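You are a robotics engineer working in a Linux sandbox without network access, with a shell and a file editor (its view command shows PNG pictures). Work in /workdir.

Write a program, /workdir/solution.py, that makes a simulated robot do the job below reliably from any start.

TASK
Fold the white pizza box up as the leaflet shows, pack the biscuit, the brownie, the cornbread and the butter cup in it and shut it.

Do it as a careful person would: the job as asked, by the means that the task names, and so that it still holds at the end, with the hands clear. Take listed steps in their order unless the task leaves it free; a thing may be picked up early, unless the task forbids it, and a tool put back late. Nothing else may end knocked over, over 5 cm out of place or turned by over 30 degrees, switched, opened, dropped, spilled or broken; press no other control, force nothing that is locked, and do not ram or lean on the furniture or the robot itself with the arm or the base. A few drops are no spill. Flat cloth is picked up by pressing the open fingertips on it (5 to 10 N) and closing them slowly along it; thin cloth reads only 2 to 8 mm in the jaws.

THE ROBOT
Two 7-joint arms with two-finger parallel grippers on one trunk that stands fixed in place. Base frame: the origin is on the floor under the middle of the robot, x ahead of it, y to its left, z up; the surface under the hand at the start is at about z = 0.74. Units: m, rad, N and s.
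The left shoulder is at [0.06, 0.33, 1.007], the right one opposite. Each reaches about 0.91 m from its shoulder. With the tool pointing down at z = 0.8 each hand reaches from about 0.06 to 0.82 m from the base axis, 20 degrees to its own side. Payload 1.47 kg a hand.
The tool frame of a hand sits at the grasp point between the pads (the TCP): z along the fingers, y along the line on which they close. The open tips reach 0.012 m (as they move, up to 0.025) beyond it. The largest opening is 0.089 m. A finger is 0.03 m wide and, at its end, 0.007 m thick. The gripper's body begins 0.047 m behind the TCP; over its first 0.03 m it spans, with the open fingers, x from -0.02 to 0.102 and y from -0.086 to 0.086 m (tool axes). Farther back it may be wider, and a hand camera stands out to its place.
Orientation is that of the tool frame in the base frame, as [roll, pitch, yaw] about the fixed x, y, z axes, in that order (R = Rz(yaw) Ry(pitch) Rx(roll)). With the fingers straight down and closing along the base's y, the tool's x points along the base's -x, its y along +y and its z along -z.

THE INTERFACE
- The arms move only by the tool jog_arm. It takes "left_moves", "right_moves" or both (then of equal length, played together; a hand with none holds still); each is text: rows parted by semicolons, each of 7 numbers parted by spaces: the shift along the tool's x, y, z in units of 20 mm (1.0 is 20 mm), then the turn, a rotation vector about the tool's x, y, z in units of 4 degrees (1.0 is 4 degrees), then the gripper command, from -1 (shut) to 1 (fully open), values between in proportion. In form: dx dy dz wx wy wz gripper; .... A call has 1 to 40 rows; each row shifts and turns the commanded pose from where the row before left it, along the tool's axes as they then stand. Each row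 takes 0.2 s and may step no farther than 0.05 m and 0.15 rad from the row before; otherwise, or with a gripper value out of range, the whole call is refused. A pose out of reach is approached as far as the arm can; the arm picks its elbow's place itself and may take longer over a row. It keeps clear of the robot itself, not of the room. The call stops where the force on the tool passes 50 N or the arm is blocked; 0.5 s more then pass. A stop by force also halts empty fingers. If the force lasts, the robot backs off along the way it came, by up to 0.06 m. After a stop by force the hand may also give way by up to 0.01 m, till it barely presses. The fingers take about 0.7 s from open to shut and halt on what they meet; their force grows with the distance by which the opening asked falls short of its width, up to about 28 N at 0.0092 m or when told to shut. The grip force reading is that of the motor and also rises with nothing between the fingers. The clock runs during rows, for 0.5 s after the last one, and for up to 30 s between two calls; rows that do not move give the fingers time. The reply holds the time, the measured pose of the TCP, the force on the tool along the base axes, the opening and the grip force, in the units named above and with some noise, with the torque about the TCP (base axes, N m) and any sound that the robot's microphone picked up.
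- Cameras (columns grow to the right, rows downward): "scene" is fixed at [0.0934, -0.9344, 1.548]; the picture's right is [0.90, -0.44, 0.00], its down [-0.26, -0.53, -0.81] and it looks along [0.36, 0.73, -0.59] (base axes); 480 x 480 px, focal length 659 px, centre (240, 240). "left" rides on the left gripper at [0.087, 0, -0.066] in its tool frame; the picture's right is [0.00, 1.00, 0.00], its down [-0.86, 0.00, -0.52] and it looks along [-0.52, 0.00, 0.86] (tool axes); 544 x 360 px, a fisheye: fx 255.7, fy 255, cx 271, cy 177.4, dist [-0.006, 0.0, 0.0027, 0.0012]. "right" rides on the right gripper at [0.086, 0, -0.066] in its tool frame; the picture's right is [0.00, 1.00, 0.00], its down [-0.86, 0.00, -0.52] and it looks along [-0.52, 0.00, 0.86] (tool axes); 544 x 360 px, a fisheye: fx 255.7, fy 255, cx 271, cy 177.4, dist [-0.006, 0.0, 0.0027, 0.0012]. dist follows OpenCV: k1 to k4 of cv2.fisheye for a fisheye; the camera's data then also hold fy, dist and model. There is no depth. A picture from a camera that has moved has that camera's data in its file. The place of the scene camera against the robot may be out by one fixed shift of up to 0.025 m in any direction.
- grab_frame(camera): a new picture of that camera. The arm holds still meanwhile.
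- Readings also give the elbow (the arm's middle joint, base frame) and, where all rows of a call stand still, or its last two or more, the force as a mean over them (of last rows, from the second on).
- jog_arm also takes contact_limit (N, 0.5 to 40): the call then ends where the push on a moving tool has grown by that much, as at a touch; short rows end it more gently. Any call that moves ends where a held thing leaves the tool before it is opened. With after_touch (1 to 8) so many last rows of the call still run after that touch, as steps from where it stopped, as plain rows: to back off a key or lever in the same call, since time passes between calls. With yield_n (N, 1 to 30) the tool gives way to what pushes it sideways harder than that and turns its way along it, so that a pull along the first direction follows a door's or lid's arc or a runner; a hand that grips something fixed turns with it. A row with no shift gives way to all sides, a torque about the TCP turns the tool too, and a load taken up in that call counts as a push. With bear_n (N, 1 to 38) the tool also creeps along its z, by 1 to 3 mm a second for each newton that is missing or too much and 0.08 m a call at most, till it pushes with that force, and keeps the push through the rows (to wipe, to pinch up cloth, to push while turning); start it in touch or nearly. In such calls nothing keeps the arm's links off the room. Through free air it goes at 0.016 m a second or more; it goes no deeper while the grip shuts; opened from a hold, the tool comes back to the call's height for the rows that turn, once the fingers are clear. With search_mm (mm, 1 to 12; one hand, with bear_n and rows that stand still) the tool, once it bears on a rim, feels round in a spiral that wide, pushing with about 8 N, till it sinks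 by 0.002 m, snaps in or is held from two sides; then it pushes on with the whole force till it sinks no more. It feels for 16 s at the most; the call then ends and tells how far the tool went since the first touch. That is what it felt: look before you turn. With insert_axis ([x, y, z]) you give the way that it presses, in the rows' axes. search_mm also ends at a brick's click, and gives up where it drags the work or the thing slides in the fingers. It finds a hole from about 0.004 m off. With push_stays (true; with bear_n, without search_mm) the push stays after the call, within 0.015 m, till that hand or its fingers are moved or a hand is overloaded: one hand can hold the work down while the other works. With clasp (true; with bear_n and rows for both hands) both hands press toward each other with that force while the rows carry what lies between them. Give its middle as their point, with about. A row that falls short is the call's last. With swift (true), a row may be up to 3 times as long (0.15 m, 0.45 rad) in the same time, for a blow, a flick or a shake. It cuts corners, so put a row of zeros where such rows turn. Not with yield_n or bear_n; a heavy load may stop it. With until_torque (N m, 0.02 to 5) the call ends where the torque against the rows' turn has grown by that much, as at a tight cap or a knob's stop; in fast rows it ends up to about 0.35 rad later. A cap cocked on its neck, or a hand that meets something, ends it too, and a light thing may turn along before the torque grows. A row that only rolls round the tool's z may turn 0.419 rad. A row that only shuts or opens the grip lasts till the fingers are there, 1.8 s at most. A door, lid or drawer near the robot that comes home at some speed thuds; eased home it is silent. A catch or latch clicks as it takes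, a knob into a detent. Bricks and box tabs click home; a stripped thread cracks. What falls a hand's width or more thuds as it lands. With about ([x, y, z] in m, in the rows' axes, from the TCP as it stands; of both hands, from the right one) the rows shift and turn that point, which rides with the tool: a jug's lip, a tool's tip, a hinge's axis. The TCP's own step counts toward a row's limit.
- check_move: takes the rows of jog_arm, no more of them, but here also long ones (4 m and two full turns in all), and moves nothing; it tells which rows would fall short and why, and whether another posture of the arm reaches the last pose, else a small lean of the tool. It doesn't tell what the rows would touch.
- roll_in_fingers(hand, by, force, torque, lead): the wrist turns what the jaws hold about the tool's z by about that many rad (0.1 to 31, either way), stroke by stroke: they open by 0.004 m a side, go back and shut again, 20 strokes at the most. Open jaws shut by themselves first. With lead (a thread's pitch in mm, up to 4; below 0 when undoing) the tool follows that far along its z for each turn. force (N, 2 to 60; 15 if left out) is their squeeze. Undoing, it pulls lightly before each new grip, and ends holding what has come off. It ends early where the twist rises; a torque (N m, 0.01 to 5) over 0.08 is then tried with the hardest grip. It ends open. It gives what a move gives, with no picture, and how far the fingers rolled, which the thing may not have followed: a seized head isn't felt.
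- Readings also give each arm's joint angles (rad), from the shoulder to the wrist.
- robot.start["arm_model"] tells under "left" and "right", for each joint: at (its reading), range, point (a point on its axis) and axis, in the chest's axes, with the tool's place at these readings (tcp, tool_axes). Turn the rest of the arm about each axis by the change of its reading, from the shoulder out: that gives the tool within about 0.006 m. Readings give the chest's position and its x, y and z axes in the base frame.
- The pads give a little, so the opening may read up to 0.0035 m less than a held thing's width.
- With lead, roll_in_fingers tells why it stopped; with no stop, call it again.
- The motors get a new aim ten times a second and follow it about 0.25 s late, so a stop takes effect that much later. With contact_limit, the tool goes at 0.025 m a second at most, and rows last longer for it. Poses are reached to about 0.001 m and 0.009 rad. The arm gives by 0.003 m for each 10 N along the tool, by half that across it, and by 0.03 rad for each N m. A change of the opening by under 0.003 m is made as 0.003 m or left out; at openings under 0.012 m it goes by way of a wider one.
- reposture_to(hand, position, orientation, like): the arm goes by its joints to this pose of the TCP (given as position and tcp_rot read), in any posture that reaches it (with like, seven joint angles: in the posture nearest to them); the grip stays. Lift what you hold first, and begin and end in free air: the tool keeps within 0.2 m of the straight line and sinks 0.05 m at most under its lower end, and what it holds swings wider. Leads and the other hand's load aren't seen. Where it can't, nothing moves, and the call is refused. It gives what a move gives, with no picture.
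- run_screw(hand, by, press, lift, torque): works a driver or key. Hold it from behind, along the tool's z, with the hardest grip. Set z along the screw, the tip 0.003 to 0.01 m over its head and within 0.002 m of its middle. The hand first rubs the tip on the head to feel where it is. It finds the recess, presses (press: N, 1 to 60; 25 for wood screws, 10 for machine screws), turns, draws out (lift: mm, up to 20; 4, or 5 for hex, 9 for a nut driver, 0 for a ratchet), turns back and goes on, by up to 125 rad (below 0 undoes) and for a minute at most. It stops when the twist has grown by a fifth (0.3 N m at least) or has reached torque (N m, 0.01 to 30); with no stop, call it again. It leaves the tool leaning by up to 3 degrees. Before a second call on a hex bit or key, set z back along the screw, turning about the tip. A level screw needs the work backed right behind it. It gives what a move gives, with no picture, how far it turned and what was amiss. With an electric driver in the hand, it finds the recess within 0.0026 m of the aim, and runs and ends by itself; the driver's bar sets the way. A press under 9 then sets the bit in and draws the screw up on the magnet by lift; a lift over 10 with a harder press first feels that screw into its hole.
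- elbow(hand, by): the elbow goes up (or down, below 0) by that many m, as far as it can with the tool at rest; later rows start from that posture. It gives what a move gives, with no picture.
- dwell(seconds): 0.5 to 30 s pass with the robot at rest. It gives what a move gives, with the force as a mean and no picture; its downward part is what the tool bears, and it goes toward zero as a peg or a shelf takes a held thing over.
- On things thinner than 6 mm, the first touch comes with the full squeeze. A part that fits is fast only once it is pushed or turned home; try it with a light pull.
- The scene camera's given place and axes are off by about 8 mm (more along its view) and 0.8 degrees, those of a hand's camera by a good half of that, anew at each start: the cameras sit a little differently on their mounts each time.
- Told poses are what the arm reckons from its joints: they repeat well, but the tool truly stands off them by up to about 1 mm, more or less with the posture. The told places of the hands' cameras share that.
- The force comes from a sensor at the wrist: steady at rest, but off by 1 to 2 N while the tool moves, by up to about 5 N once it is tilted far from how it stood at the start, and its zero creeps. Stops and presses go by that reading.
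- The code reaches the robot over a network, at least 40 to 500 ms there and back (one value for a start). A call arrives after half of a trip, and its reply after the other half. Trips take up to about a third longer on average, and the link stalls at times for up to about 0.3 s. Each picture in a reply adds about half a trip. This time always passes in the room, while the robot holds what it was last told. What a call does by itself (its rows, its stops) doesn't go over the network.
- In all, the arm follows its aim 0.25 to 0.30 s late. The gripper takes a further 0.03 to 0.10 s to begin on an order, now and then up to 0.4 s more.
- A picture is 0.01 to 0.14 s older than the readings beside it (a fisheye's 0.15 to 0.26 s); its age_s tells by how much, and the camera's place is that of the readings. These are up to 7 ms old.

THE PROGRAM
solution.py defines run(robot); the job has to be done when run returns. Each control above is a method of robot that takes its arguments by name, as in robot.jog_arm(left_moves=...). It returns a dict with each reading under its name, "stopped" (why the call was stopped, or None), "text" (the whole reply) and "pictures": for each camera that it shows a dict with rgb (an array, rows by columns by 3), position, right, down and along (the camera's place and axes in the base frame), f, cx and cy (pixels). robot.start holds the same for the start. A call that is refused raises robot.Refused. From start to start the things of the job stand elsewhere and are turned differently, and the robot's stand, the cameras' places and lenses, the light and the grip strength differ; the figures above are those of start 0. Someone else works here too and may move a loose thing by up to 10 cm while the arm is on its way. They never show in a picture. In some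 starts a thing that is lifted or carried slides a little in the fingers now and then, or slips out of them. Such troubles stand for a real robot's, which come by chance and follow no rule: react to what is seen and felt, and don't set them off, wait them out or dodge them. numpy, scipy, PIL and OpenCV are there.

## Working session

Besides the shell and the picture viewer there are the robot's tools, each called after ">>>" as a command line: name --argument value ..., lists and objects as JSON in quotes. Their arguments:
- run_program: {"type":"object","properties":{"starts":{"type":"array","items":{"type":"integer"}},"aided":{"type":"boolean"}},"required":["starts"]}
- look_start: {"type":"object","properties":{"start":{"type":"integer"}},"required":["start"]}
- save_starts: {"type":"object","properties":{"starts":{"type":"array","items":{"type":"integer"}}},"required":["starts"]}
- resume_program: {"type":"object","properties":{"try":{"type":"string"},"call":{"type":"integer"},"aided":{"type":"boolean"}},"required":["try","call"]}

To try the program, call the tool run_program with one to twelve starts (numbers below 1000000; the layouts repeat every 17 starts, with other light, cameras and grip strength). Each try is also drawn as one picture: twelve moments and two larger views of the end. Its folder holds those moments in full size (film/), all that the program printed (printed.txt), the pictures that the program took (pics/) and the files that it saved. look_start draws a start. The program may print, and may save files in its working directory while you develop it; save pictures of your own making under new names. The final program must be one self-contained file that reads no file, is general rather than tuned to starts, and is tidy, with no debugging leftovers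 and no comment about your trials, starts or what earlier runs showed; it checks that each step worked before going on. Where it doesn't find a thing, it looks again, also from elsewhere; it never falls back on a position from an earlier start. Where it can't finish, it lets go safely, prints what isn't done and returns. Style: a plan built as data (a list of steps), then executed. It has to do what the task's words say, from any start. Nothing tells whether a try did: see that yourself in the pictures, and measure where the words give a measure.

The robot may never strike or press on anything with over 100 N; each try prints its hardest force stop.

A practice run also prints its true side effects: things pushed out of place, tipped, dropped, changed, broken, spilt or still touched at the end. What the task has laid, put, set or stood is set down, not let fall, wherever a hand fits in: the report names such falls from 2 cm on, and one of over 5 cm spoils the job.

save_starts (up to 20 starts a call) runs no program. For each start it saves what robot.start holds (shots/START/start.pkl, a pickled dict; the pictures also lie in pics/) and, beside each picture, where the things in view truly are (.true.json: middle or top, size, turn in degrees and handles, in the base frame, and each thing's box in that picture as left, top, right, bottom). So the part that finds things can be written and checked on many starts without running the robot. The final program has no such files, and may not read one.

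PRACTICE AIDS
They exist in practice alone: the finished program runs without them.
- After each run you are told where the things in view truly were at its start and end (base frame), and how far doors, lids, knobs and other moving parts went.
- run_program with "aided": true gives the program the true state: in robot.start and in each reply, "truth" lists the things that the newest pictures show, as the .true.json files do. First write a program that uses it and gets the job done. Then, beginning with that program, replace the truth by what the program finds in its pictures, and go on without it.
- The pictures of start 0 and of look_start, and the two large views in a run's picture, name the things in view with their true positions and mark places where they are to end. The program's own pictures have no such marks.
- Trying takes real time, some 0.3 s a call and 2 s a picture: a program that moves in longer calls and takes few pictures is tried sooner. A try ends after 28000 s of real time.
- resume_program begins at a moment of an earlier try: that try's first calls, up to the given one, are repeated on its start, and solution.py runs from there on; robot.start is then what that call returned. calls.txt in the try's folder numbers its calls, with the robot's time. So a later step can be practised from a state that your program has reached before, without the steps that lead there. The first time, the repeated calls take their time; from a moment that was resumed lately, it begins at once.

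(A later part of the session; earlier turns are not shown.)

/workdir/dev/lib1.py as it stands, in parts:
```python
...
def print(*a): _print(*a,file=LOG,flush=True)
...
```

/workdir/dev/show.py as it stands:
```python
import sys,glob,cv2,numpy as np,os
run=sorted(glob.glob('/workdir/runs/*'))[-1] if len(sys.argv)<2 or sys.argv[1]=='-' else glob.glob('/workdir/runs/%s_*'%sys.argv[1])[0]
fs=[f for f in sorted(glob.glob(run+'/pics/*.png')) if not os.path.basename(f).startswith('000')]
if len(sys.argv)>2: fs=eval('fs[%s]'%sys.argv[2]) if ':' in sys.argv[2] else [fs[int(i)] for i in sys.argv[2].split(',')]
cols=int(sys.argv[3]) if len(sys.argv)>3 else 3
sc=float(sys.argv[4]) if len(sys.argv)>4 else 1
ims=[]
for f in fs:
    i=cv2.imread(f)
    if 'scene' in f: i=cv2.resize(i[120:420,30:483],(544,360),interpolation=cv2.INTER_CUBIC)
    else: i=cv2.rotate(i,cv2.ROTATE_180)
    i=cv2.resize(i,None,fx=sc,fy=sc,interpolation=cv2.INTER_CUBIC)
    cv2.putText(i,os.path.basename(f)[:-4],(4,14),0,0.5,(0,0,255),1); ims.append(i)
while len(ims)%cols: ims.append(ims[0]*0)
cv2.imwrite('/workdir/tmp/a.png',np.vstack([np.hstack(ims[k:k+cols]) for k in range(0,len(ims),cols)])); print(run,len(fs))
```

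```bash
cd /workdir; cat $(ls -d runs/* | tail -1)/log.txt; python3 dev/show.py - 0:4 2 1.5
```

```text
peak t=52 R[-126.3  -50.    30. ] F[-2.8 -0.6 -3. ] box [0.5 0.5 1. ] 0 t0 rs=50.3
back t=55 R[-140.1  -49.3    6.4] F[-3.9  0.2  2.6] box [0.5 0.5 1. ] 0 t0 rs=18.1
peak t=58 R[-112.3  -50.1   37.9] F[-3.3 -0.1 -4.1] box [0.5 0.5 1. ] 0 t0 rs=70.3
back t=60 R[-137.2  -49.5   13.9] F[-0.7  0.1  0.6] box [0.5 0.5 1. ] 0 t0 rs=28.3
peak t=63 R[-97.4 -49.9  41.7] F[-3.8 -0.6 -2.2] box [-0.5  0.5  1. ] 0 t0 rs=90.3
back t=66 R[-133.1  -49.1   21.5] F[-1.8  0.2  1.7] box [-0.5  0.5  1. ] 0 t0 rs=42.0
peak t=69 R[-97.5 -49.2  41.8] F[-3.3 -0.4 -1.9] box [-0.5  0.5  1. ] 0 t0 rs=90.9
back t=71 R[-132.8  -49.6   21.7] F[-1.2 -0.9  1.4] box [-0.5  0.5  1. ] 0 t0 rs=41.9
peak t=74 R[-97.8 -49.6  41.6] F[-2.9 -0.9 -1.5] box [-0.5  0.5  1. ] 0 t0 rs=90.4
held t=100 R[-97.9 -49.3  41.7] F[-3.  -0.7 -1.4] box [-0.6  1.5  1. ] 0 t0 rs=90.6
back t=102 R[-133.4  -49.7   22.3] F[-2.2 -1.1  3. ] box [-0.6  1.5  1. ] 0 t0 rs=46.9
later t=123 R[-133.7  -49.4   22.1] F[-2.7 -0.4  3.3] box [-0.6  1.5  1. ] 0 t0 rs=46.5
peak t=126 R[-83.5 -49.1  40.8] F[-3.8 -0.9  0. ] box [-0.6  1.5  1. ] 0 t0 rs=111.6
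back t=129 R[-127.4  -49.    27.9] F[ 0.2 -0.2 -0.2] box [-0.6  1.5  1. ] 0 t0 rs=58.4
peak t=132 R[-72.4 -49.   34.7] F[-3.9 -0.2  1.1] box [-0.6  1.5  1. ] 0 t0 rs=129.3
back t=136 R[-121.3  -49.7   33.4] F[ 0.5 -0.1 -0.2] box [-0.6  1.5  1. ] 0 t0 rs=66.5
peak t=139 R[-64.1 -49.4  27.6] F[-9.5 -3.3  9.6] box [-0.6  1.5  1. ] 0 t0 rs=142.1 rfe=-13.1 rbe=-13.1
back t=142 R[-117.8  -49.2   35.2] F[ 0.4 -0.1 -0.4] box [-1.6  1.4  1. ] 0 t0 rs=74.4 rfe=-5.6 rbe=-5.5
peak t=145 R[-63.6 -49.3  27.2] F[-7.6 -3.3  9.5] box [-1.6  1.4  1. ] 0 t0 rs=143.1 rfe=-17.2 rbe=-17.2
held t=171 R[-62.6 -49.   26.3] F[-5.4 -1.9  6.4] box [-0.6  1.5  1. ] 0 t0 rs=145.6 rfe=-26.5 rbe=-26.5
back t=174 R[-117.7  -49.7   35.5] F[ 0.6 -0.2 -0.2] box [-1.6  1.4  1. ] 0 t0 rs=86.9 rfe=-12.5 rbe=-12.5
later t=195 R[-117.5  -49.7   35.7] F[ 0.2  0.  -0.1] box [-1.6  1.4  1. ] 0 t0 rs=86.9 rfe=-12.5 rbe=-12.5
peak t=198 R[-60.5 -49.1  21.5] F[-14.5  -6.   22.6] box [-1.6  1.4  1. ] 0 t0 rs=151.6 rfe=-41.3 rbe=-41.3
back t=201 R[-110.8  -49.6   39.1] F[ 0.  -0.2  0.3] box [-1.6  1.4  1. ] 0 t0 rs=89.3 rfe=-32.5 rbe=-32.5
later t=222 R[-111.1  -49.5   39.2] F[0.1 0.  0.2] box [-1.6  1.4  1. ] -1 t0 rs=89.3 rfe=-32.5 rbe=-32.5
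posture left [   7.8   11.     0.   119.4   64.7   64.4 -122.7] 0.0000 [   5.6   11.1    2.2  119.4   64.6   64.2 -122.8] None
/workdir/runs/017_start0 4
```

View /workdir/tmp/a.png

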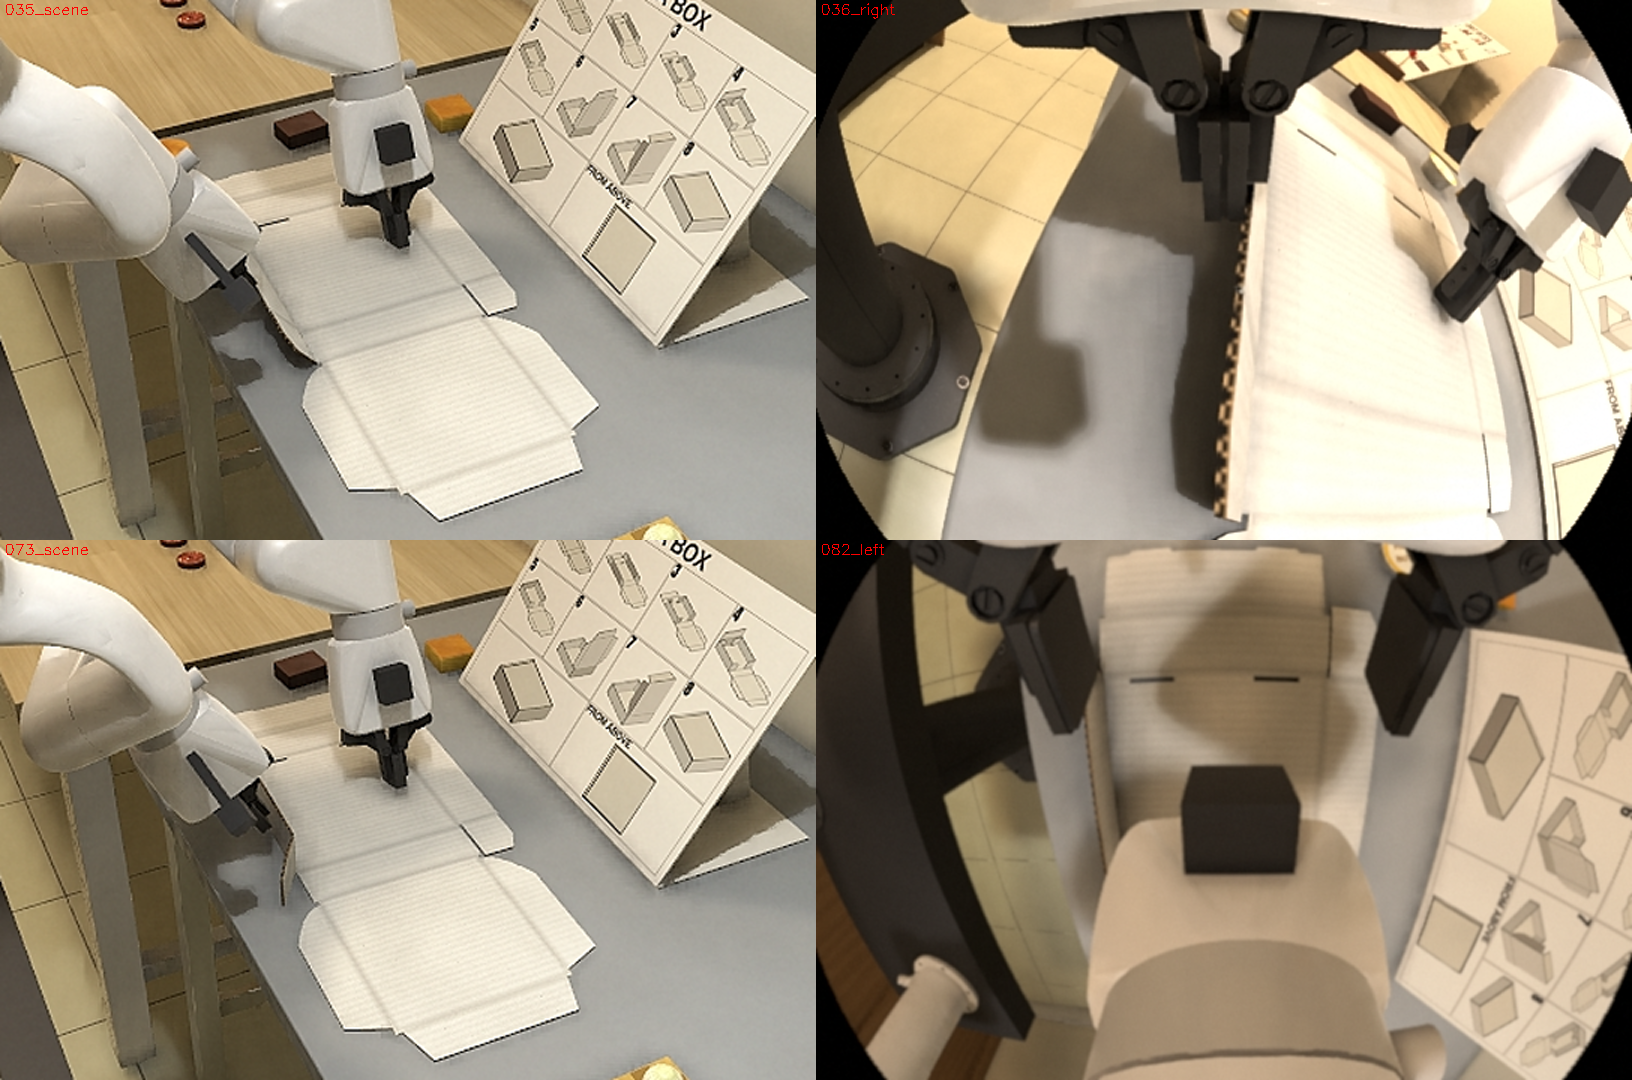

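```bash
cd /workdir; ls; ls dev runs; cat dev/lib1.py; cat dev/e3.py; cat dev/e4.py
```

```text
dev
pics
runs
shots
solution.py
start0
tmp
dev:
e1.py
e2.py
e3.py
e4.py
lib0.py
lib1.py
show.py
vis.py

runs:
002_start0
003_start0
004_start0
005_start0
006_start0
007_start0
008_start0
009_start0
010_start0
011_start0
012_start0
013_start0
014_start0
015_start0
016_start0
017_start0
import numpy as np, cv2, pickle, time
from scipy.spatial.transform import Rotation as Rot
np.set_printoptions(precision=1, suppress=True, linewidth=200)
rad=np.radians
def unit(v):
    v=np.asarray(v,float); return v/np.linalg.norm(v)
def rot(axis,deg): return Rot.from_rotvec(unit(axis)*rad(deg)).as_matrix()
X,Y,Z=np.eye(3)
def down(az,lean=0,toward=0):
    "tool down, camera side at azimuth az; body leans by lean toward azimuth toward"
    R=rot(Z,az)@np.diag([1.,-1,-1])
    return rot(rot(Z,toward)@Y,lean)@R
def tiplen(w):
    y=35.465-(88.9-w)/2
    return 12+np.sqrt(55.0**2-y*y)-42.04
LOG=open('log.txt','w')
_print=print
def print(*a): _print(*a,file=LOG,flush=True)
class Chain:
    def __init__(s,m,chest):
        s.at=np.array(m['at']); s.pt=(np.array(m['point'])+chest)*1000; s.ax=np.array([unit(a) for a in m['axis']]); s.rng=np.array(m['range'])
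        s.p=(np.array(m['tcp'])+chest)*1000; s.R=Rot.from_matrix(np.array(m['tool_axes']).T).as_matrix()
    def fk(s,q):
        R=np.eye(3); t=np.zeros(3); P=[];A=[]
        for Rj,p,a in zip(Rot.from_rotvec(s.ax*(q-s.at)[:,None]).as_matrix(),s.pt,s.ax):
            P.append(R@p+t); A.append(R@a); t=t+R@(p-Rj@p); R=R@Rj
        return R@s.p+t,R@s.R,np.array(P),np.array(A)
    def ik(s,p,R,q):
        q=np.array(q,float)
        for i in range(80):
            p1,R1,P,A=s.fk(q); e=np.r_[(p-p1)/300,Rot.from_matrix(R@R1.T).as_rotvec()]
            if np.abs(e).max()<1e-4: break
            J=np.vstack([np.cross(A,p1-P).T/300,A.T]); J[:,2]=0
            dq=J.T@np.linalg.solve(J@J.T+1e-3*np.eye(6),e); q+=dq*min(1,0.3/np.abs(dq).max())
        return q,np.abs(e).max()
ARM={'left': {'at': [0.91211, -0.65415, -0.51138, 2.20034, -0.30124, 1.53362, -2.63545], 'range': [[-3.05433, 3.05433], [-2.02458, 2.05949], [-3.05433, 3.05433], [-0.05236, 3.15905], [-3.05433, 3.05433], [-1.65806, 3.10669], [-3.05433, 3.05433]], 'point': [[0.06, 0.33, 0.0], [0.06, 0.33, 0.0], [-0.0491, 0.471, 0.2325], [-0.0066, 0.458, 0.2604], [0.3066, 0.3112, 0.3212], [0.3066, 0.3112, 0.3212], [0.373, 0.2744, 0.2241]], 'axis': [[0.0, 0.0, -1.0], [0.7908, 0.6121, 0.0], [0.3725, -0.4812, -0.7935], [0.4519, 0.8409, -0.2978], [-0.8745, 0.4835, 0.0382], [0.4838, 0.8752, -0.0013], [0.0015, 0.0007, 1.0]], 'slides': [False, False, False, False, False, False, False], 'tcp': [0.3727, 0.2743, 0.0743], 'tool_axes': [[-1.0, -0.0011, 0.0015], [-0.0011, 1.0, -0.0007], [-0.0015, -0.0007, -1.0]]}, 'right': {'at': [0.61942, -0.12043, -0.10594, 1.94796, -0.01292, 1.31406, -2.6241], 'range': [[-3.05433, 3.05433], [-2.02458, 2.05949], [-3.05433, 3.05433], [-0.05236, 3.15905], [-3.05433, 3.05433], [-1.65806, 3.10669], [-3.05433, 3.05433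]], 'point': [[0.06, -0.33, 0.0], [0.06, -0.33, 0.0], [0.0314, -0.3504, 0.2909], [0.0768, -0.3249, 0.2971], [0.3823, -0.1521, 0.2849], [0.3823, -0.1521, 0.2849], [0.4482, -0.1145, 0.1878]], 'axis': [[0.0, 0.0, 1.0], [-0.5806, 0.8142, 0.0], [-0.0977, -0.0697, 0.9928], [-0.4919, 0.8706, 0.0127], [0.8404, 0.4785, -0.2546], [-0.4948, 0.869, 0.0001], [-0.0006, -0.0002, -1.0]], 'slides': [False, False, False, False, False, False, False], 'tcp': [0.4481, -0.1145, 0.038], 'tool_axes': [[-1.0, -0.0001, 0.0006], [-0.0001, 1.0, -0.0002], [-0.0006, -0.0002, -1.0]]}}
CH={h:Chain(ARM[h],np.array([0,0,1.007])) for h in ARM}
KJ=np.array([1500,1500,1000,1000,1000,800,800.])
SH={'right side':'rs','left side':'ls','right front ear':'rfe','left front ear':'lfe','right back ear':'rbe','left back ear':'lbe','front wall':'fw','wall top':'wt','inner wall':'iw','back wall':'bw','lid':'lid','right lid wing':'rw','left lid wing':'lw','lid flap':'fl'}
class Bot:
    """poses: fingertip point (mm) and R in the box frame; opening in mm"""
    def __init__(s,robot):
        s.r=robot; s.last=dict(robot.start); s.w={h:round(s.last[h+'_gripper_width']*1000) for h in('left','right')} if 'left_position' in s.last else None
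        if s.w is None:
            s.last.update(robot.dwell(seconds=0.5)); s.w={h:round(s.last[h+'_gripper_width']*1000) for h in('left','right')}
        s.cmd={h:s.tcp(h) for h in s.w}; s.pics=[]; s.aim={h:s.cmd[h][1] for h in s.w}; s.hist=[]; s.T={}; s.note(s.last)
    def note(s,o):
        s.last.update(o); s.T={t['name'].replace('white pizza box ',''):t for t in o.get('truth',[])} or s.T
    def setbox(s,o=None,yaw=None):
        if o is None:
            t=s.T['white pizza box']; o=np.array(t['centre'][:2])*1000; yaw=t['yaw']-180
        s.o=np.array([o[0],o[1],740.]); s.B=rot(Z,yaw); s.yaw=(yaw+180)%360-180
    def tcp(s,h): return np.array(s.last[h+'_position'])*1000,Rot.from_euler('xyz',s.last[h+'_tcp_rot']).as_matrix()
    def tip(s,h,cmd=False):
        p,R=s.cmd[h] if cmd else s.tcp(h); return s.B.T@(p+R[:,2]*tiplen(s.w[h])-s.o)
    def R(s,h): return s.B.T@s.cmd[h][1]
    def F(s,h): return s.B.T@np.array(s.last[h+'_wrist_force'])
    def sync(s,h): s.cmd[h]=s.tcp(h); s.aim[h]=s.cmd[h][1]
    def rows(s,h,way,step=30,turn=7.5,n=None):
        p0,R0=s.cmd[h]; out=[]; w=s.w[h]
        for wp in way:
            if not isinstance(wp,tuple): wp=(wp,)
            t,R,w1,f=(wp+(None,None,None))[:4]
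            R=s.aim[h] if R is None else s.B@R
            s.aim[h]=R
            w=w if w1 is None else w1
            p=s.o+s.B@np.asarray(t,float)-R[:,2]*tiplen(w)
            if f is not None:
                tp,_,P,A=CH[h].fk(np.array(s.last[h+'_joint angles'])); tp=tp+R[:,2]*tiplen(w)
                Jv=np.cross(A,(tp-P)/1000); dq=Jv@(s.B@np.array(f,float))/KJ
                R1=Rot.from_rotvec(A.T@dq).as_matrix()@R
                p=p+Jv.T@dq*1000+(R-R1)[:,2]*tiplen(w); R=R1
            rv=Rot.from_matrix(R0.T@R).as_rotvec()
            k=n or int(max(1,np.ceil(np.linalg.norm(p-p0)/step),np.ceil(np.degrees(np.linalg.norm(rv))/turn)))
            for i in range(k):
                Ri=R0@Rot.from_rotvec(rv*i/k).as_matrix()
                out.append([*(Ri.T@(p-p0)/k/20),*(np.degrees(rv/k)/4),min(1,w/44.4-1)])
            p0,R0=p,R
        s.cmd[h]=(p0,R0); s.w[h]=w
        return out
    def send(s,rows,**kw):
        n=max(len(r) for r in rows.values())
        for h,r in rows.items(): r+= [[0]*6+[r[-1][6]]]*(n-len(r))
        for i in range(0,n,40):
            o=s.r.jog_arm(**{h+'_moves':';'.join(' '.join('%.5f'%v for v in x) for x in r[i:i+40]) for h,r in rows.items()},**kw)
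            s.note(o)
            extra=[l for l in o['text'].split('\n') if not l.startswith(('left_','right_','chest','time','left joints','right joints','stops so far'))]
            extra=[l[:150] for l in extra if 'by as much as was asked' not in l]
            if extra: print('   !!',extra)
            if o['stopped'] or 'out of reach' in o['text']:
                for h in rows: s.sync(h)
                break
        s.hist.append((dict(s.cmd),list(rows),{k:v for k,v in o.items() if k!='pictures'})); pickle.dump(s.hist,open('hist.pkl','wb'))
        return o
    def go(s,h,*way,step=30,turn=7.5,**kw): return s.send({h:s.rows(h,way,step,turn)},**kw)
    def still(s,h,n=2,**kw): return s.send({h:[[0]*6+[min(1,s.w[h]/44.4-1)]]*n},**kw)
    def dwell(s,t=0.5): s.note(s.r.dwell(seconds=t))
    def az(s,h):
        "unwrapped camera azimuth in box frame"
        R=s.cmd[h][1]; z=R[:,2]; ax=np.cross(z,-Z)
        if np.linalg.norm(ax)>1e-6: R=rot(ax,np.degrees(np.arccos(-z[2])))@R
        a=np.degrees(np.arctan2(R[1,0],R[0,0])); q=np.degrees(s.last[h+'_joint angles'][6]); p=s.cmd[h][0]
        sg=1 if h=='left' else -1
        est=np.degrees(np.arctan2(p[1]-sg*330,p[0]-60))+sg*q
        return est+(a-est+180)%360-180-s.yaw
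    def fly(s,h,t,az,lean=0,toward=0,w=None,z=120):
        "up, over with turn (az unwrapped), no descent"
        t0=s.tip(h,True); a0=s.az(h); way=[]
        if t0[2]<z: t0=np.array([t0[0],t0[1],z]); way.append((t0,))
        t1=np.array([t[0],t[1],max(z,t[2])]); k=int(abs(az-a0)//60)+1
        for i in range(1,k+1): way.append((t0+(t1-t0)*i/k,down(a0+(az-a0)*i/k,lean*i/k,toward),w))
        way.append((np.array(t,float),))
        return s.go(h,*way)
    def posture(s,h,t,az,lean=0,toward=0,w=None):
        if w is not None and w!=s.w[h]: s.w[h]=w; s.still(h,1)
        R=s.B@down(az,lean,toward); p=s.o+s.B@np.array(t,float)-R[:,2]*tiplen(s.w[h]); sg=1 if h=='left' else -1
        a=np.arctan2(p[1]-sg*330,p[0]-60)
        q,e=CH[h].ik(p,R,[-sg*a,0.1,0,1.8,0,1.2,sg*(rad(az+s.yaw)-a)])
        o=s.r.reposture_to(hand=h,position=list(p/1000),orientation=list(Rot.from_matrix(R).as_euler('xyz')),like=list(q)); s.note(o); s.cmd[h]=(p,R)
        print('posture',h,np.degrees(q),'%.4f'%e,np.degrees(s.last[h+'_joint angles']),o['stopped'])
    def hold(s,h,f=20,ax=-Z):
        t=s.tip(h,True); s.go(h,[t[0],t[1],-4],step=1.5,contact_limit=3)
        s.still(h,10,bear_n=f,push_stays=True,insert_axis=list(s.cmd[h][1].T@s.B@unit(ax))); s.say('hold')
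    def letgo(s,h,dz=15):
        s.sync(h); s.go(h,s.tip(h)+[0,0,dz],step=3); s.dwell(); s.sync(h)
    def check(s,ways):
        keep=dict(s.cmd),dict(s.w); rows={h:s.rows(h,w,n=1) for h,w in ways.items()}; s.cmd,s.w=keep
        n=max(len(r) for r in rows.values())
        for h,r in rows.items(): r+= [[0]*6+[r[-1][6]]]*(n-len(r))
        return s.r.check_move(**{h+'_moves':';'.join(' '.join('%.5f'%v for v in x) for x in r) for h,r in rows.items()})
    def q(s,h): return np.degrees(s.last[h+'_joint angles'])
    def say(s,tag='',hs=('left','right')):
        b=s.T.get('white pizza box'); bs=''
        if b: bs='box %s %.0f t%s'%(s.B.T@(np.array(b['centre'])*1000-s.o),(b['yaw']-s.yaw)%360-180,b['tilt'])
        print(tag,'t=%.0f'%s.last['time'],*['%s%s F%s'%(h[0].upper(),s.tip(h),s.F(h)) for h in hs],bs,' '.join('%s=%.1f'%(v,s.T[k]['now']) for k,v in SH.items() if k in s.T and abs(s.T[k]['now'])>0.4))
    def snap(s,*cams):
        for c in cams:
            o=s.r.grab_frame(camera=c); s.note(o); s.pics.append(dict(o['pictures'][c],truth=o.get('truth'),name=c))
        pickle.dump(s.pics,open('pics.pkl','wb'))
def run(robot):
    b=Bot(robot); b.setbox([528,-17.5],-2.7)
    L,R='left','right'
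    b.posture(R,[-50,-200,200],-90,w=0); b.posture(L,[0,250,200],90,w=0)
    b.fly(L,[60,-10,12],90,20,90)
    b.hold(L,30,[-0.6,0.2,-1])
    r=47; V=-50
    def wp(c,corner=0,lean=0,roll=0,yaw=0,f=None):
        # corner +1: toward +v
        Rr=rot(Y,-lean)@rot(Z,yaw)@rot(X,roll)@down(-90); return (np.array(c,float)+[0,15*corner,0]-Rr@[-15*corner,-6.5,0],Rr,None,f)
    arc=lambda a:np.array([r*(1-np.cos(rad(a))),0,r*np.sin(rad(a))])
    b.fly(R,wp([-146,V,6])[0],-90,z=5); b.go(R,wp([-143,V,4],1,yaw=-7))
    b.go(R,wp([-143,V,-4],1,yaw=-7),step=1,contact_limit=3)
    t=np.array([-139,V,b.tip(R)[2]]); f=18
    b.go(R,wp(t,1,yaw=-7,f=[0,0,-1]),wp(t,1,yaw=-7,f=[f,0,-4]),step=2); b.say('pre',[R])
    b.go(R,wp(t+arc(4.5),1,0,7,-7,f=[f,0,-1]),step=1); b.say('roll',[R])
    b.go(R,wp(t+arc(4.5),1,0,7,0,f=[f,0,-1]),wp(t,-1,0,7,7,f=[f,0,-1]),step=1); b.say('yaw',[R])
    for a in (6,9,12,15,18,22,26,30,35,40,45,50):
        b.go(R,wp(t+arc(a)-arc(4.5),-1,min(30,1.5*(a-5)),7,7,[f,0,min(6,a/3)-1]),step=2); b.say(a,[R])
        if b.F(R)[0]>-1: break
    b.snap('scene','right')
    if b.T['right side']['now']>20:
        for a in [40,30,20,50,70,90,80,70,60,50,40,90,110,130,120,110,100,90,80,70,60]:
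            n=np.array([-np.sin(rad(a)),0,-np.cos(rad(a))]); d=np.array([-np.cos(rad(a)),0,np.sin(rad(a))])
            c=np.array([-91,V,1.4])+1.4*n+(d*47.5+5*np.array([.5,0,-.87]) if a<60 else d*39)
            b.go(R,wp(c,0,30 if a<60 else max(0,90-a)),step=4); b.say('a=%d'%a,[R])
        b.dwell(10); b.say(); b.dwell(20); b.say()
    b.snap('scene','right')
def run(robot):
    b=Bot(robot); b.setbox([527.5,-17.5],-2.2)
    L,R='left','right'; V=-50
    def wp(c,lean=0,f=None):
        Rr=rot(Y,-lean)@down(-90); return (np.array(c,float)-Rr@[0,-6.5,0],Rr,None,f)
    def at(a,gap=0):
        n=np.array([-np.sin(rad(a)),0,-np.cos(rad(a))]); d=np.array([-np.cos(rad(a)),0,np.sin(rad(a))])
        c=np.array([-91,V,1.4])+1.4*n+(d*47.5+4*np.array([.5,0,-.87]) if a<60 else d*np.interp(a,[90,120],[43,40]))
        return wp(c-[gap,0,0],np.clip(120-a,0,30))
    b.snap('right')
    cur=50
    for peak,back,wait in [(50,15,0),(70,25,0),(90,35,0),(90,35,0),(90,35,25),(110,45,0),(130,55,0),(150,60,0),(150,60,25),(168,70,0)]:
        b.go(R,*[at(a) for a in np.linspace(cur,peak,10)]); b.say('peak',[R])
        if wait: b.dwell(wait); b.say('held',[R])
        b.go(R,*[at(a) for a in np.linspace(peak,back,10)]); b.say('back',[R]); cur=back
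        if wait or peak>160: b.dwell(20); b.say('later',[R])
    b.snap('scene')
    b.go(R,b.tip(R,True)+[-20,0,0]); b.fly(R,[0,-200,150],-90); b.letgo(L); b.fly(L,[0,150,200],90,0,90,w=88.8)
    b.posture(L,[0,100,200],-90,55,90)
    b.fly(R,[0,20,80],-90); b.snap('left')
    b.go(R,([0,20,80],down(-45)),([0,20,80],down(0))); b.snap('left')
```

View /workdir/start0/pics/000_scene.png

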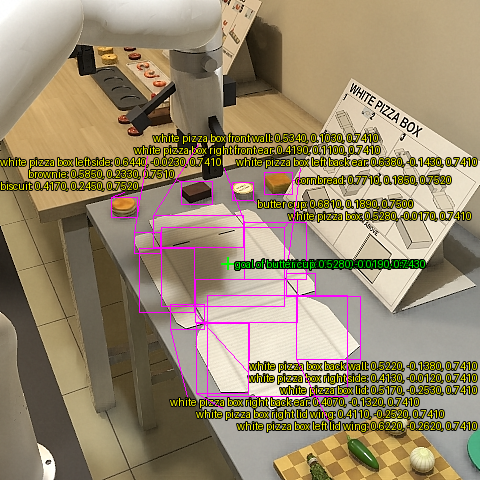

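```bash
cd /workdir; ls tmp pics start0 start0/pics shots/0 shots/0/pics; cat dev/vis.py dev/show.py; cat runs/016_start0/log.txt | cut -c1-200; cat runs/017_start0/log.txt | cut -c1-200
```

```text
pics:

shots/0:
pics
start.pkl

shots/0/pics:
000_left.json
000_left.png
000_left.true.json
000_right.json
000_right.png
000_right.true.json
000_scene.json
000_scene.png
000_scene.true.json

start0:
pics

start0/pics:
000_left.json
000_left.png
000_right.json
000_right.png
000_scene.json
000_scene.png

tmp:
a.png
b.png
c.png
import numpy as np, cv2
def project(cam,P):
    P=np.asarray(P,float); d=P-np.asarray(cam['position'])
    x=d@np.asarray(cam['right']); y=d@np.asarray(cam['down']); z=d@np.asarray(cam['along'])
    if cam.get('model')=='fisheye':
        r=np.hypot(x,y)+1e-12; th=np.arctan2(r,z); k=cam['dist']; t2=th*th
        s=th*(1+t2*(k[0]+t2*(k[1]+t2*(k[2]+t2*k[3]))))/r
        return np.stack([cam['cx']+cam['f']*x*s,cam['cy']+cam['fy']*y*s],-1)
    return np.stack([cam['cx']+cam['f']*x/z,cam['cy']+cam['f']*y/z],-1)
def ortho(cam,o,eu,ev,ur,vr,res):
    u=np.arange(ur[0],ur[1],res); v=np.arange(vr[0],vr[1],res)
    P=np.asarray(o)+u[None,:,None]*np.asarray(eu)+v[:,None,None]*np.asarray(ev)
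    q=project(cam,P).astype(np.float32)
    return cv2.remap(cam['rgb'],q[...,0],q[...,1],cv2.INTER_CUBIC)
def grid(im,ur,vr,res,step=0.01):
    im=np.ascontiguousarray(im); ov=im.copy()
    for k in range(int(np.ceil(ur[0]/step)),int(ur[1]/step)+1):
        x=int(round((k*step-ur[0])/res)); cv2.line(ov,(x,0),(x,im.shape[0]),(255,0,0) if k%5 else (0,0,255),1)
        if k%2==0: cv2.putText(im,str(int(round(k*step*1000))),(x-10,12),0,0.38,(0,0,255),1);cv2.putText(ov,str(int(round(k*step*1000))),(x-10,12),0,0.38,(0,0,255),1)
    for k in range(int(np.ceil(vr[0]/step)),int(vr[1]/step)+1):
        y=int(round((k*step-vr[0])/res)); cv2.line(ov,(0,y),(im.shape[1],y),(255,0,0) if k%5 else (0,0,255),1)
        if k%2==0: cv2.putText(im,str(int(round(k*step*1000))),(0,y+4),0,0.38,(0,0,255),1);cv2.putText(ov,str(int(round(k*step*1000))),(0,y+4),0,0.38,(0,0,255),1)
    return cv2.addWeighted(im,0.75,ov,0.25,0)
import sys,glob,cv2,numpy as np,os
run=sorted(glob.glob('/workdir/runs/*'))[-1] if len(sys.argv)<2 or sys.argv[1]=='-' else glob.glob('/workdir/runs/%s_*'%sys.argv[1])[0]
fs=[f for f in sorted(glob.glob(run+'/pics/*.png')) if not os.path.basename(f).startswith('000')]
if len(sys.argv)>2: fs=eval('fs[%s]'%sys.argv[2]) if ':' in sys.argv[2] else [fs[int(i)] for i in sys.argv[2].split(',')]
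cols=int(sys.argv[3]) if len(sys.argv)>3 else 3
sc=float(sys.argv[4]) if len(sys.argv)>4 else 1
ims=[]
for f in fs:
    i=cv2.imread(f)
    if 'scene' in f: i=cv2.resize(i[120:420,30:483],(544,360),interpolation=cv2.INTER_CUBIC)
    else: i=cv2.rotate(i,cv2.ROTATE_180)
    i=cv2.resize(i,None,fx=sc,fy=sc,interpolation=cv2.INTER_CUBIC)
    cv2.putText(i,os.path.basename(f)[:-4],(4,14),0,0.5,(0,0,255),1); ims.append(i)
while len(ims)%cols: ims.append(ims[0]*0)
cv2.imwrite('/workdir/tmp/a.png',np.vstack([np.hstack(ims[k:k+cols]) for k in range(0,len(ims),cols)])); print(run,len(fs))
posture right [ 15.7  -8.2   0.  126.4   0.   61.8 108.4] 0.0000 [ 11.7  -8.2   3.7 126.3   0.9  61.9 107.6] None
posture left [ 11.5   4.    0.  112.7   0.   63.3  98.8] 0.0001 [ 20.5   4.1  -9.3 112.6   1.   63.5  97.9] None
hold t=23 L[ 59.5 -10.1   7.9] F[ 9.3 -4.4 28.3] R[ -50.2 -200.2  200.4] F[ 0.1 -0.1 -0.2] box [-0.   0.5  1. ] -0 t0 
pre t=31 R[-146.6  -49.5    0.2] F[-8.8  0.1  0.5] box [-1.   0.5  1. ] -0 t0 
roll t=32 R[-146.4  -49.1    1.9] F[-8.8 -0.  -0.9] box [-1.   0.5  1. ] -0 t0 rs=3.9
yaw t=34 R[-146.9  -51.2    2.3] F[-9.3  1.  -1.3] box [-0.   0.5  1. ] -0 t0 rs=4.4
6 t=35 R[-146.5  -51.5    2.7] F[-9.6 -0.1 -1.6] box [-0.   0.5  1. ] -0 t0 rs=5.1
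9 t=36 R[-145.6  -51.7    5.2] F[-9.9 -0.2 -2.4] box [-0.   0.5  1. ] 1 t0 rs=8.9
12 t=37 R[-144.6  -52.     6.8] F[-8.   0.3 -3.6] box [-0.   0.5  1. ] 1 t0 rs=12.5
15 t=38 R[-143.3  -52.     8.9] F[-8.1 -1.2 -2.6] box [-0.   0.5  1. ] 1 t0 rs=15.9
18 t=39 R[-142.1  -52.2   10.6] F[-7.6 -1.2 -3.7] box [-0.   0.5  2. ] 1 t0 rs=18.8
22 t=41 R[-140.3  -52.    13.7] F[-7.3 -1.5 -2.3] box [-0.   0.5  1. ] 1 t0 rs=23.7
26 t=42 R[-138.6  -52.    16. ] F[-5.4 -1.1 -3.2] box [-0.   0.5  1. ] 1 t0 rs=27.5
30 t=44 R[-137.4  -51.9   18.5] F[-4.2  0.1 -3.8] box [-0.   0.5  2. ] 1 t0 rs=31.2
35 t=45 R[-135.1  -52.    22. ] F[-3.2 -0.6 -4.2] box [-0.   0.5  2. ] 1 t0 rs=36.0
40 t=46 R[-132.8  -52.    25.2] F[-6.4 -0.5 -1.3] box [-0.   0.5  1. ] 1 t0 rs=40.9
45 t=48 R[-130.3  -52.    28.5] F[-3.9 -0.3 -3.4] box [-0.   0.5  1. ] 1 t0 rs=46.2
50 t=49 R[-126.3  -51.9   31.6] F[-5.3 -0.8 -1.7] box [-0.   0.5  1. ] 1 t0 rs=52.2
a=40 t=51 R[-131.6  -50.9   23.2] F[-2.5 -1.5 -0.9] box [-0.   0.5  1. ] 1 t0 rs=40.1
a=30 t=52 R[-135.7  -50.2   16.3] F[-1.7 -0.4 -0.2] box [-0.   0.5  1. ] 1 t0 rs=31.0
a=20 t=54 R[-139.7  -50.     8.4] F[-0.9  0.1  0.7] box [-0.   0.5  1. ] 1 t0 rs=20.3
a=50 t=56 R[-127.2  -51.    27.8] F[-2.9  1.  -2.5] box [-0.   0.5  1. ] 1 t0 rs=47.7
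a=70 t=57 R[-114.4  -50.7   37.5] F[-10.   -2.5  11.5] box [-0.   0.5  1. ] 1 t0 rs=68.1
a=90 t=59 R[-99.  -50.2  43.2] F[-4.8 -0.3  8.3] box [-0.   0.5  1. ] 1 t0 rs=90.2
a=80 t=61 R[-106.1  -50.7   39.5] F[-3.5 -1.   5.7] box [-0.   0.5  1. ] 1 t0 rs=81.4
a=70 t=62 R[-111.9  -50.8   36.7] F[-5.2 -2.1  6.7] box [-0.   0.5  1. ] 1 t0 rs=72.0
a=60 t=64 R[-118.2  -50.8   32.2] F[-5.2 -1.9  6.1] box [-0.   0.5  1. ] 1 t0 rs=61.5
a=50 t=65 R[-125.6  -51.    28.2] F[-0.3 -0.  -0.3] box [-0.   0.5  1. ] 1 t0 rs=50.8
a=40 t=66 R[-131.2  -50.3   22.7] F[-0.1  0.2  0.4] box [-0.   0.5  1. ] 1 t0 rs=42.4
a=90 t=70 R[-99.7 -49.5  41.5] F[-3.   0.9  4.2] box [-0.   0.5  1. ] 1 t0 rs=91.3
a=110 t=71 R[-85.8 -49.4  39.5] F[-2.9  0.1  4.1] box [-0.   0.5  1. ] 1 t0 rs=108.8
a=130 t=73 R[-73.8 -49.7  32.3] F[-2.9  0.3  2.4] box [-0.   0.5  1. ] 1 t0 rs=128.5
a=120 t=74 R[-79.6 -50.   36.1] F[-1.4  1.   2.2] box [-0.   0.5  1. ] 1 t0 rs=119.8
a=110 t=75 R[-84.4 -50.4  38.5] F[-1.1  1.1  2.9] box [-1.   0.5  1. ] 1 t0 rs=112.6
a=100 t=76 R[-91.2 -50.6  40.4] F[-0.8  0.5  3. ] box [-1.   0.5  1. ] 1 t0 rs=104.0
a=90 t=77 R[-97.8 -50.6  41.4] F[-0.7 -0.7  5.3] box [-1.   0.5  1. ] 1 t0 rs=96.1
a=80 t=79 R[-104.   -50.9   39.7] F[-1.5 -2.3  8. ] box [-1.   0.5  1. ] 1 t0 rs=86.5
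a=70 t=80 R[-110.3  -50.9   37. ] F[-3.5 -3.6 11.7] box [-1.   0.5  1. ] 1 t0 rs=76.6
a=60 t=81 R[-117.4  -50.8   32.8] F[-4.3 -1.9  8.7] box [-1.   0.5  1. ] 1 t0 rs=65.3
 t=92 L[58.6 -9.3  7.7] F[ 6.5 -1.9 29.7] R[-117.1  -50.7   32.9] F[-5.3 -1.8  9.9] box [-1.   0.5  1. ] 1 t0 rs=65.6
 t=113 L[58.5 -9.1  7.7] F[ 6.4 -1.6 30. ] R[-117.1  -50.5   32.9] F[-5.2 -1.6  9.7] box [-1.1  1.5  1. ] 1 t0 rs=65.6
peak t=52 R[-126.3  -50.    30. ] F[-2.8 -0.6 -3. ] box [0.5 0.5 1. ] 0 t0 rs=50.3
back t=55 R[-140.1  -49.3    6.4] F[-3.9  0.2  2.6] box [0.5 0.5 1. ] 0 t0 rs=18.1
peak t=58 R[-112.3  -50.1   37.9] F[-3.3 -0.1 -4.1] box [0.5 0.5 1. ] 0 t0 rs=70.3
back t=60 R[-137.2  -49.5   13.9] F[-0.7  0.1  0.6] box [0.5 0.5 1. ] 0 t0 rs=28.3
peak t=63 R[-97.4 -49.9  41.7] F[-3.8 -0.6 -2.2] box [-0.5  0.5  1. ] 0 t0 rs=90.3
back t=66 R[-133.1  -49.1   21.5] F[-1.8  0.2  1.7] box [-0.5  0.5  1. ] 0 t0 rs=42.0
peak t=69 R[-97.5 -49.2  41.8] F[-3.3 -0.4 -1.9] box [-0.5  0.5  1. ] 0 t0 rs=90.9
back t=71 R[-132.8  -49.6   21.7] F[-1.2 -0.9  1.4] box [-0.5  0.5  1. ] 0 t0 rs=41.9
peak t=74 R[-97.8 -49.6  41.6] F[-2.9 -0.9 -1.5] box [-0.5  0.5  1. ] 0 t0 rs=90.4
held t=100 R[-97.9 -49.3  41.7] F[-3.  -0.7 -1.4] box [-0.6  1.5  1. ] 0 t0 rs=90.6
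back t=102 R[-133.4  -49.7   22.3] F[-2.2 -1.1  3. ] box [-0.6  1.5  1. ] 0 t0 rs=46.9
later t=123 R[-133.7  -49.4   22.1] F[-2.7 -0.4  3.3] box [-0.6  1.5  1. ] 0 t0 rs=46.5
peak t=126 R[-83.5 -49.1  40.8] F[-3.8 -0.9  0. ] box [-0.6  1.5  1. ] 0 t0 rs=111.6
back t=129 R[-127.4  -49.    27.9] F[ 0.2 -0.2 -0.2] box [-0.6  1.5  1. ] 0 t0 rs=58.4
peak t=132 R[-72.4 -49.   34.7] F[-3.9 -0.2  1.1] box [-0.6  1.5  1. ] 0 t0 rs=129.3
back t=136 R[-121.3  -49.7   33.4] F[ 0.5 -0.1 -0.2] box [-0.6  1.5  1. ] 0 t0 rs=66.5
peak t=139 R[-64.1 -49.4  27.6] F[-9.5 -3.3  9.6] box [-0.6  1.5  1. ] 0 t0 rs=142.1 rfe=-13.1 rbe=-13.1
back t=142 R[-117.8  -49.2   35.2] F[ 0.4 -0.1 -0.4] box [-1.6  1.4  1. ] 0 t0 rs=74.4 rfe=-5.6 rbe=-5.5
peak t=145 R[-63.6 -49.3  27.2] F[-7.6 -3.3  9.5] box [-1.6  1.4  1. ] 0 t0 rs=143.1 rfe=-17.2 rbe=-17.2
held t=171 R[-62.6 -49.   26.3] F[-5.4 -1.9  6.4] box [-0.6  1.5  1. ] 0 t0 rs=145.6 rfe=-26.5 rbe=-26.5
back t=174 R[-117.7  -49.7   35.5] F[ 0.6 -0.2 -0.2] box [-1.6  1.4  1. ] 0 t0 rs=86.9 rfe=-12.5 rbe=-12.5
later t=195 R[-117.5  -49.7   35.7] F[ 0.2  0.  -0.1] box [-1.6  1.4  1. ] 0 t0 rs=86.9 rfe=-12.5 rbe=-12.5
peak t=198 R[-60.5 -49.1  21.5] F[-14.5  -6.   22.6] box [-1.6  1.4  1. ] 0 t0 rs=151.6 rfe=-41.3 rbe=-41.3
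back t=201 R[-110.8  -49.6   39.1] F[ 0.  -0.2  0.3] box [-1.6  1.4  1. ] 0 t0 rs=89.3 rfe=-32.5 rbe=-32.5
later t=222 R[-111.1  -49.5   39.2] F[0.1 0.  0.2] box [-1.6  1.4  1. ] -1 t0 rs=89.3 rfe=-32.5 rbe=-32.5
posture left [   7.8   11.     0.   119.4   64.7   64.4 -122.7] 0.0000 [   5.6   11.1    2.2  119.4   64.6   64.2 -122.8] None
```

View /workdir/shots/0/pics/000_right.png

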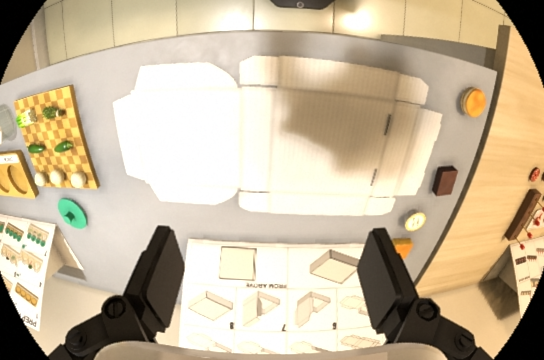

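```bash
cd /workdir; cat > dev/layouts.py <<'E'
import json,glob,numpy as np,cv2,pickle
L={}
for n in range(17):
    T={}
    for f in glob.glob(f'shots/{n}/pics/*.true.json'):
        d=json.load(open(f)); d=d if isinstance(d,list) else d.get('things',d)
        for t in d: T[t['name']]=t
    L[n]=T
pickle.dump(L,open('dev/layouts.pkl','wb'))
print(L[0].keys())
for k in ['white pizza box','biscuit']+[k for k in L[0] if 'leaf' in k]: print(L[0][k])
E
python3 dev/layouts.py
```

```text
dict_keys(['white pizza box', 'biscuit', 'white pizza box inside', 'brownie', 'cornbread', 'butter cup', 'white pizza box right back ear', 'white pizza box back wall', 'white pizza box right side', 'white pizza box right lid wing', 'white pizza box lid', 'white pizza box left back ear', 'white pizza box left side', 'white pizza box right front ear', 'white pizza box left lid wing', 'white pizza box front wall'])
{'name': 'white pizza box', 'centre': [0.528, -0.017, 0.741], 'size': [0.183, 0.193, 0.003], 'yaw': 177.0, 'tilt': 0, 'foot_top_z': [0.74, 0.743], 'box': [84, 128, 179, 214]}
{'name': 'biscuit', 'centre': [0.417, 0.245, 0.752], 'size': [0.054, 0.053, 0.024], 'yaw': -11.0, 'tilt': 0, 'foot_top_z': [0.74, 0.764], 'box': [235, 104, 268, 138]}
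```

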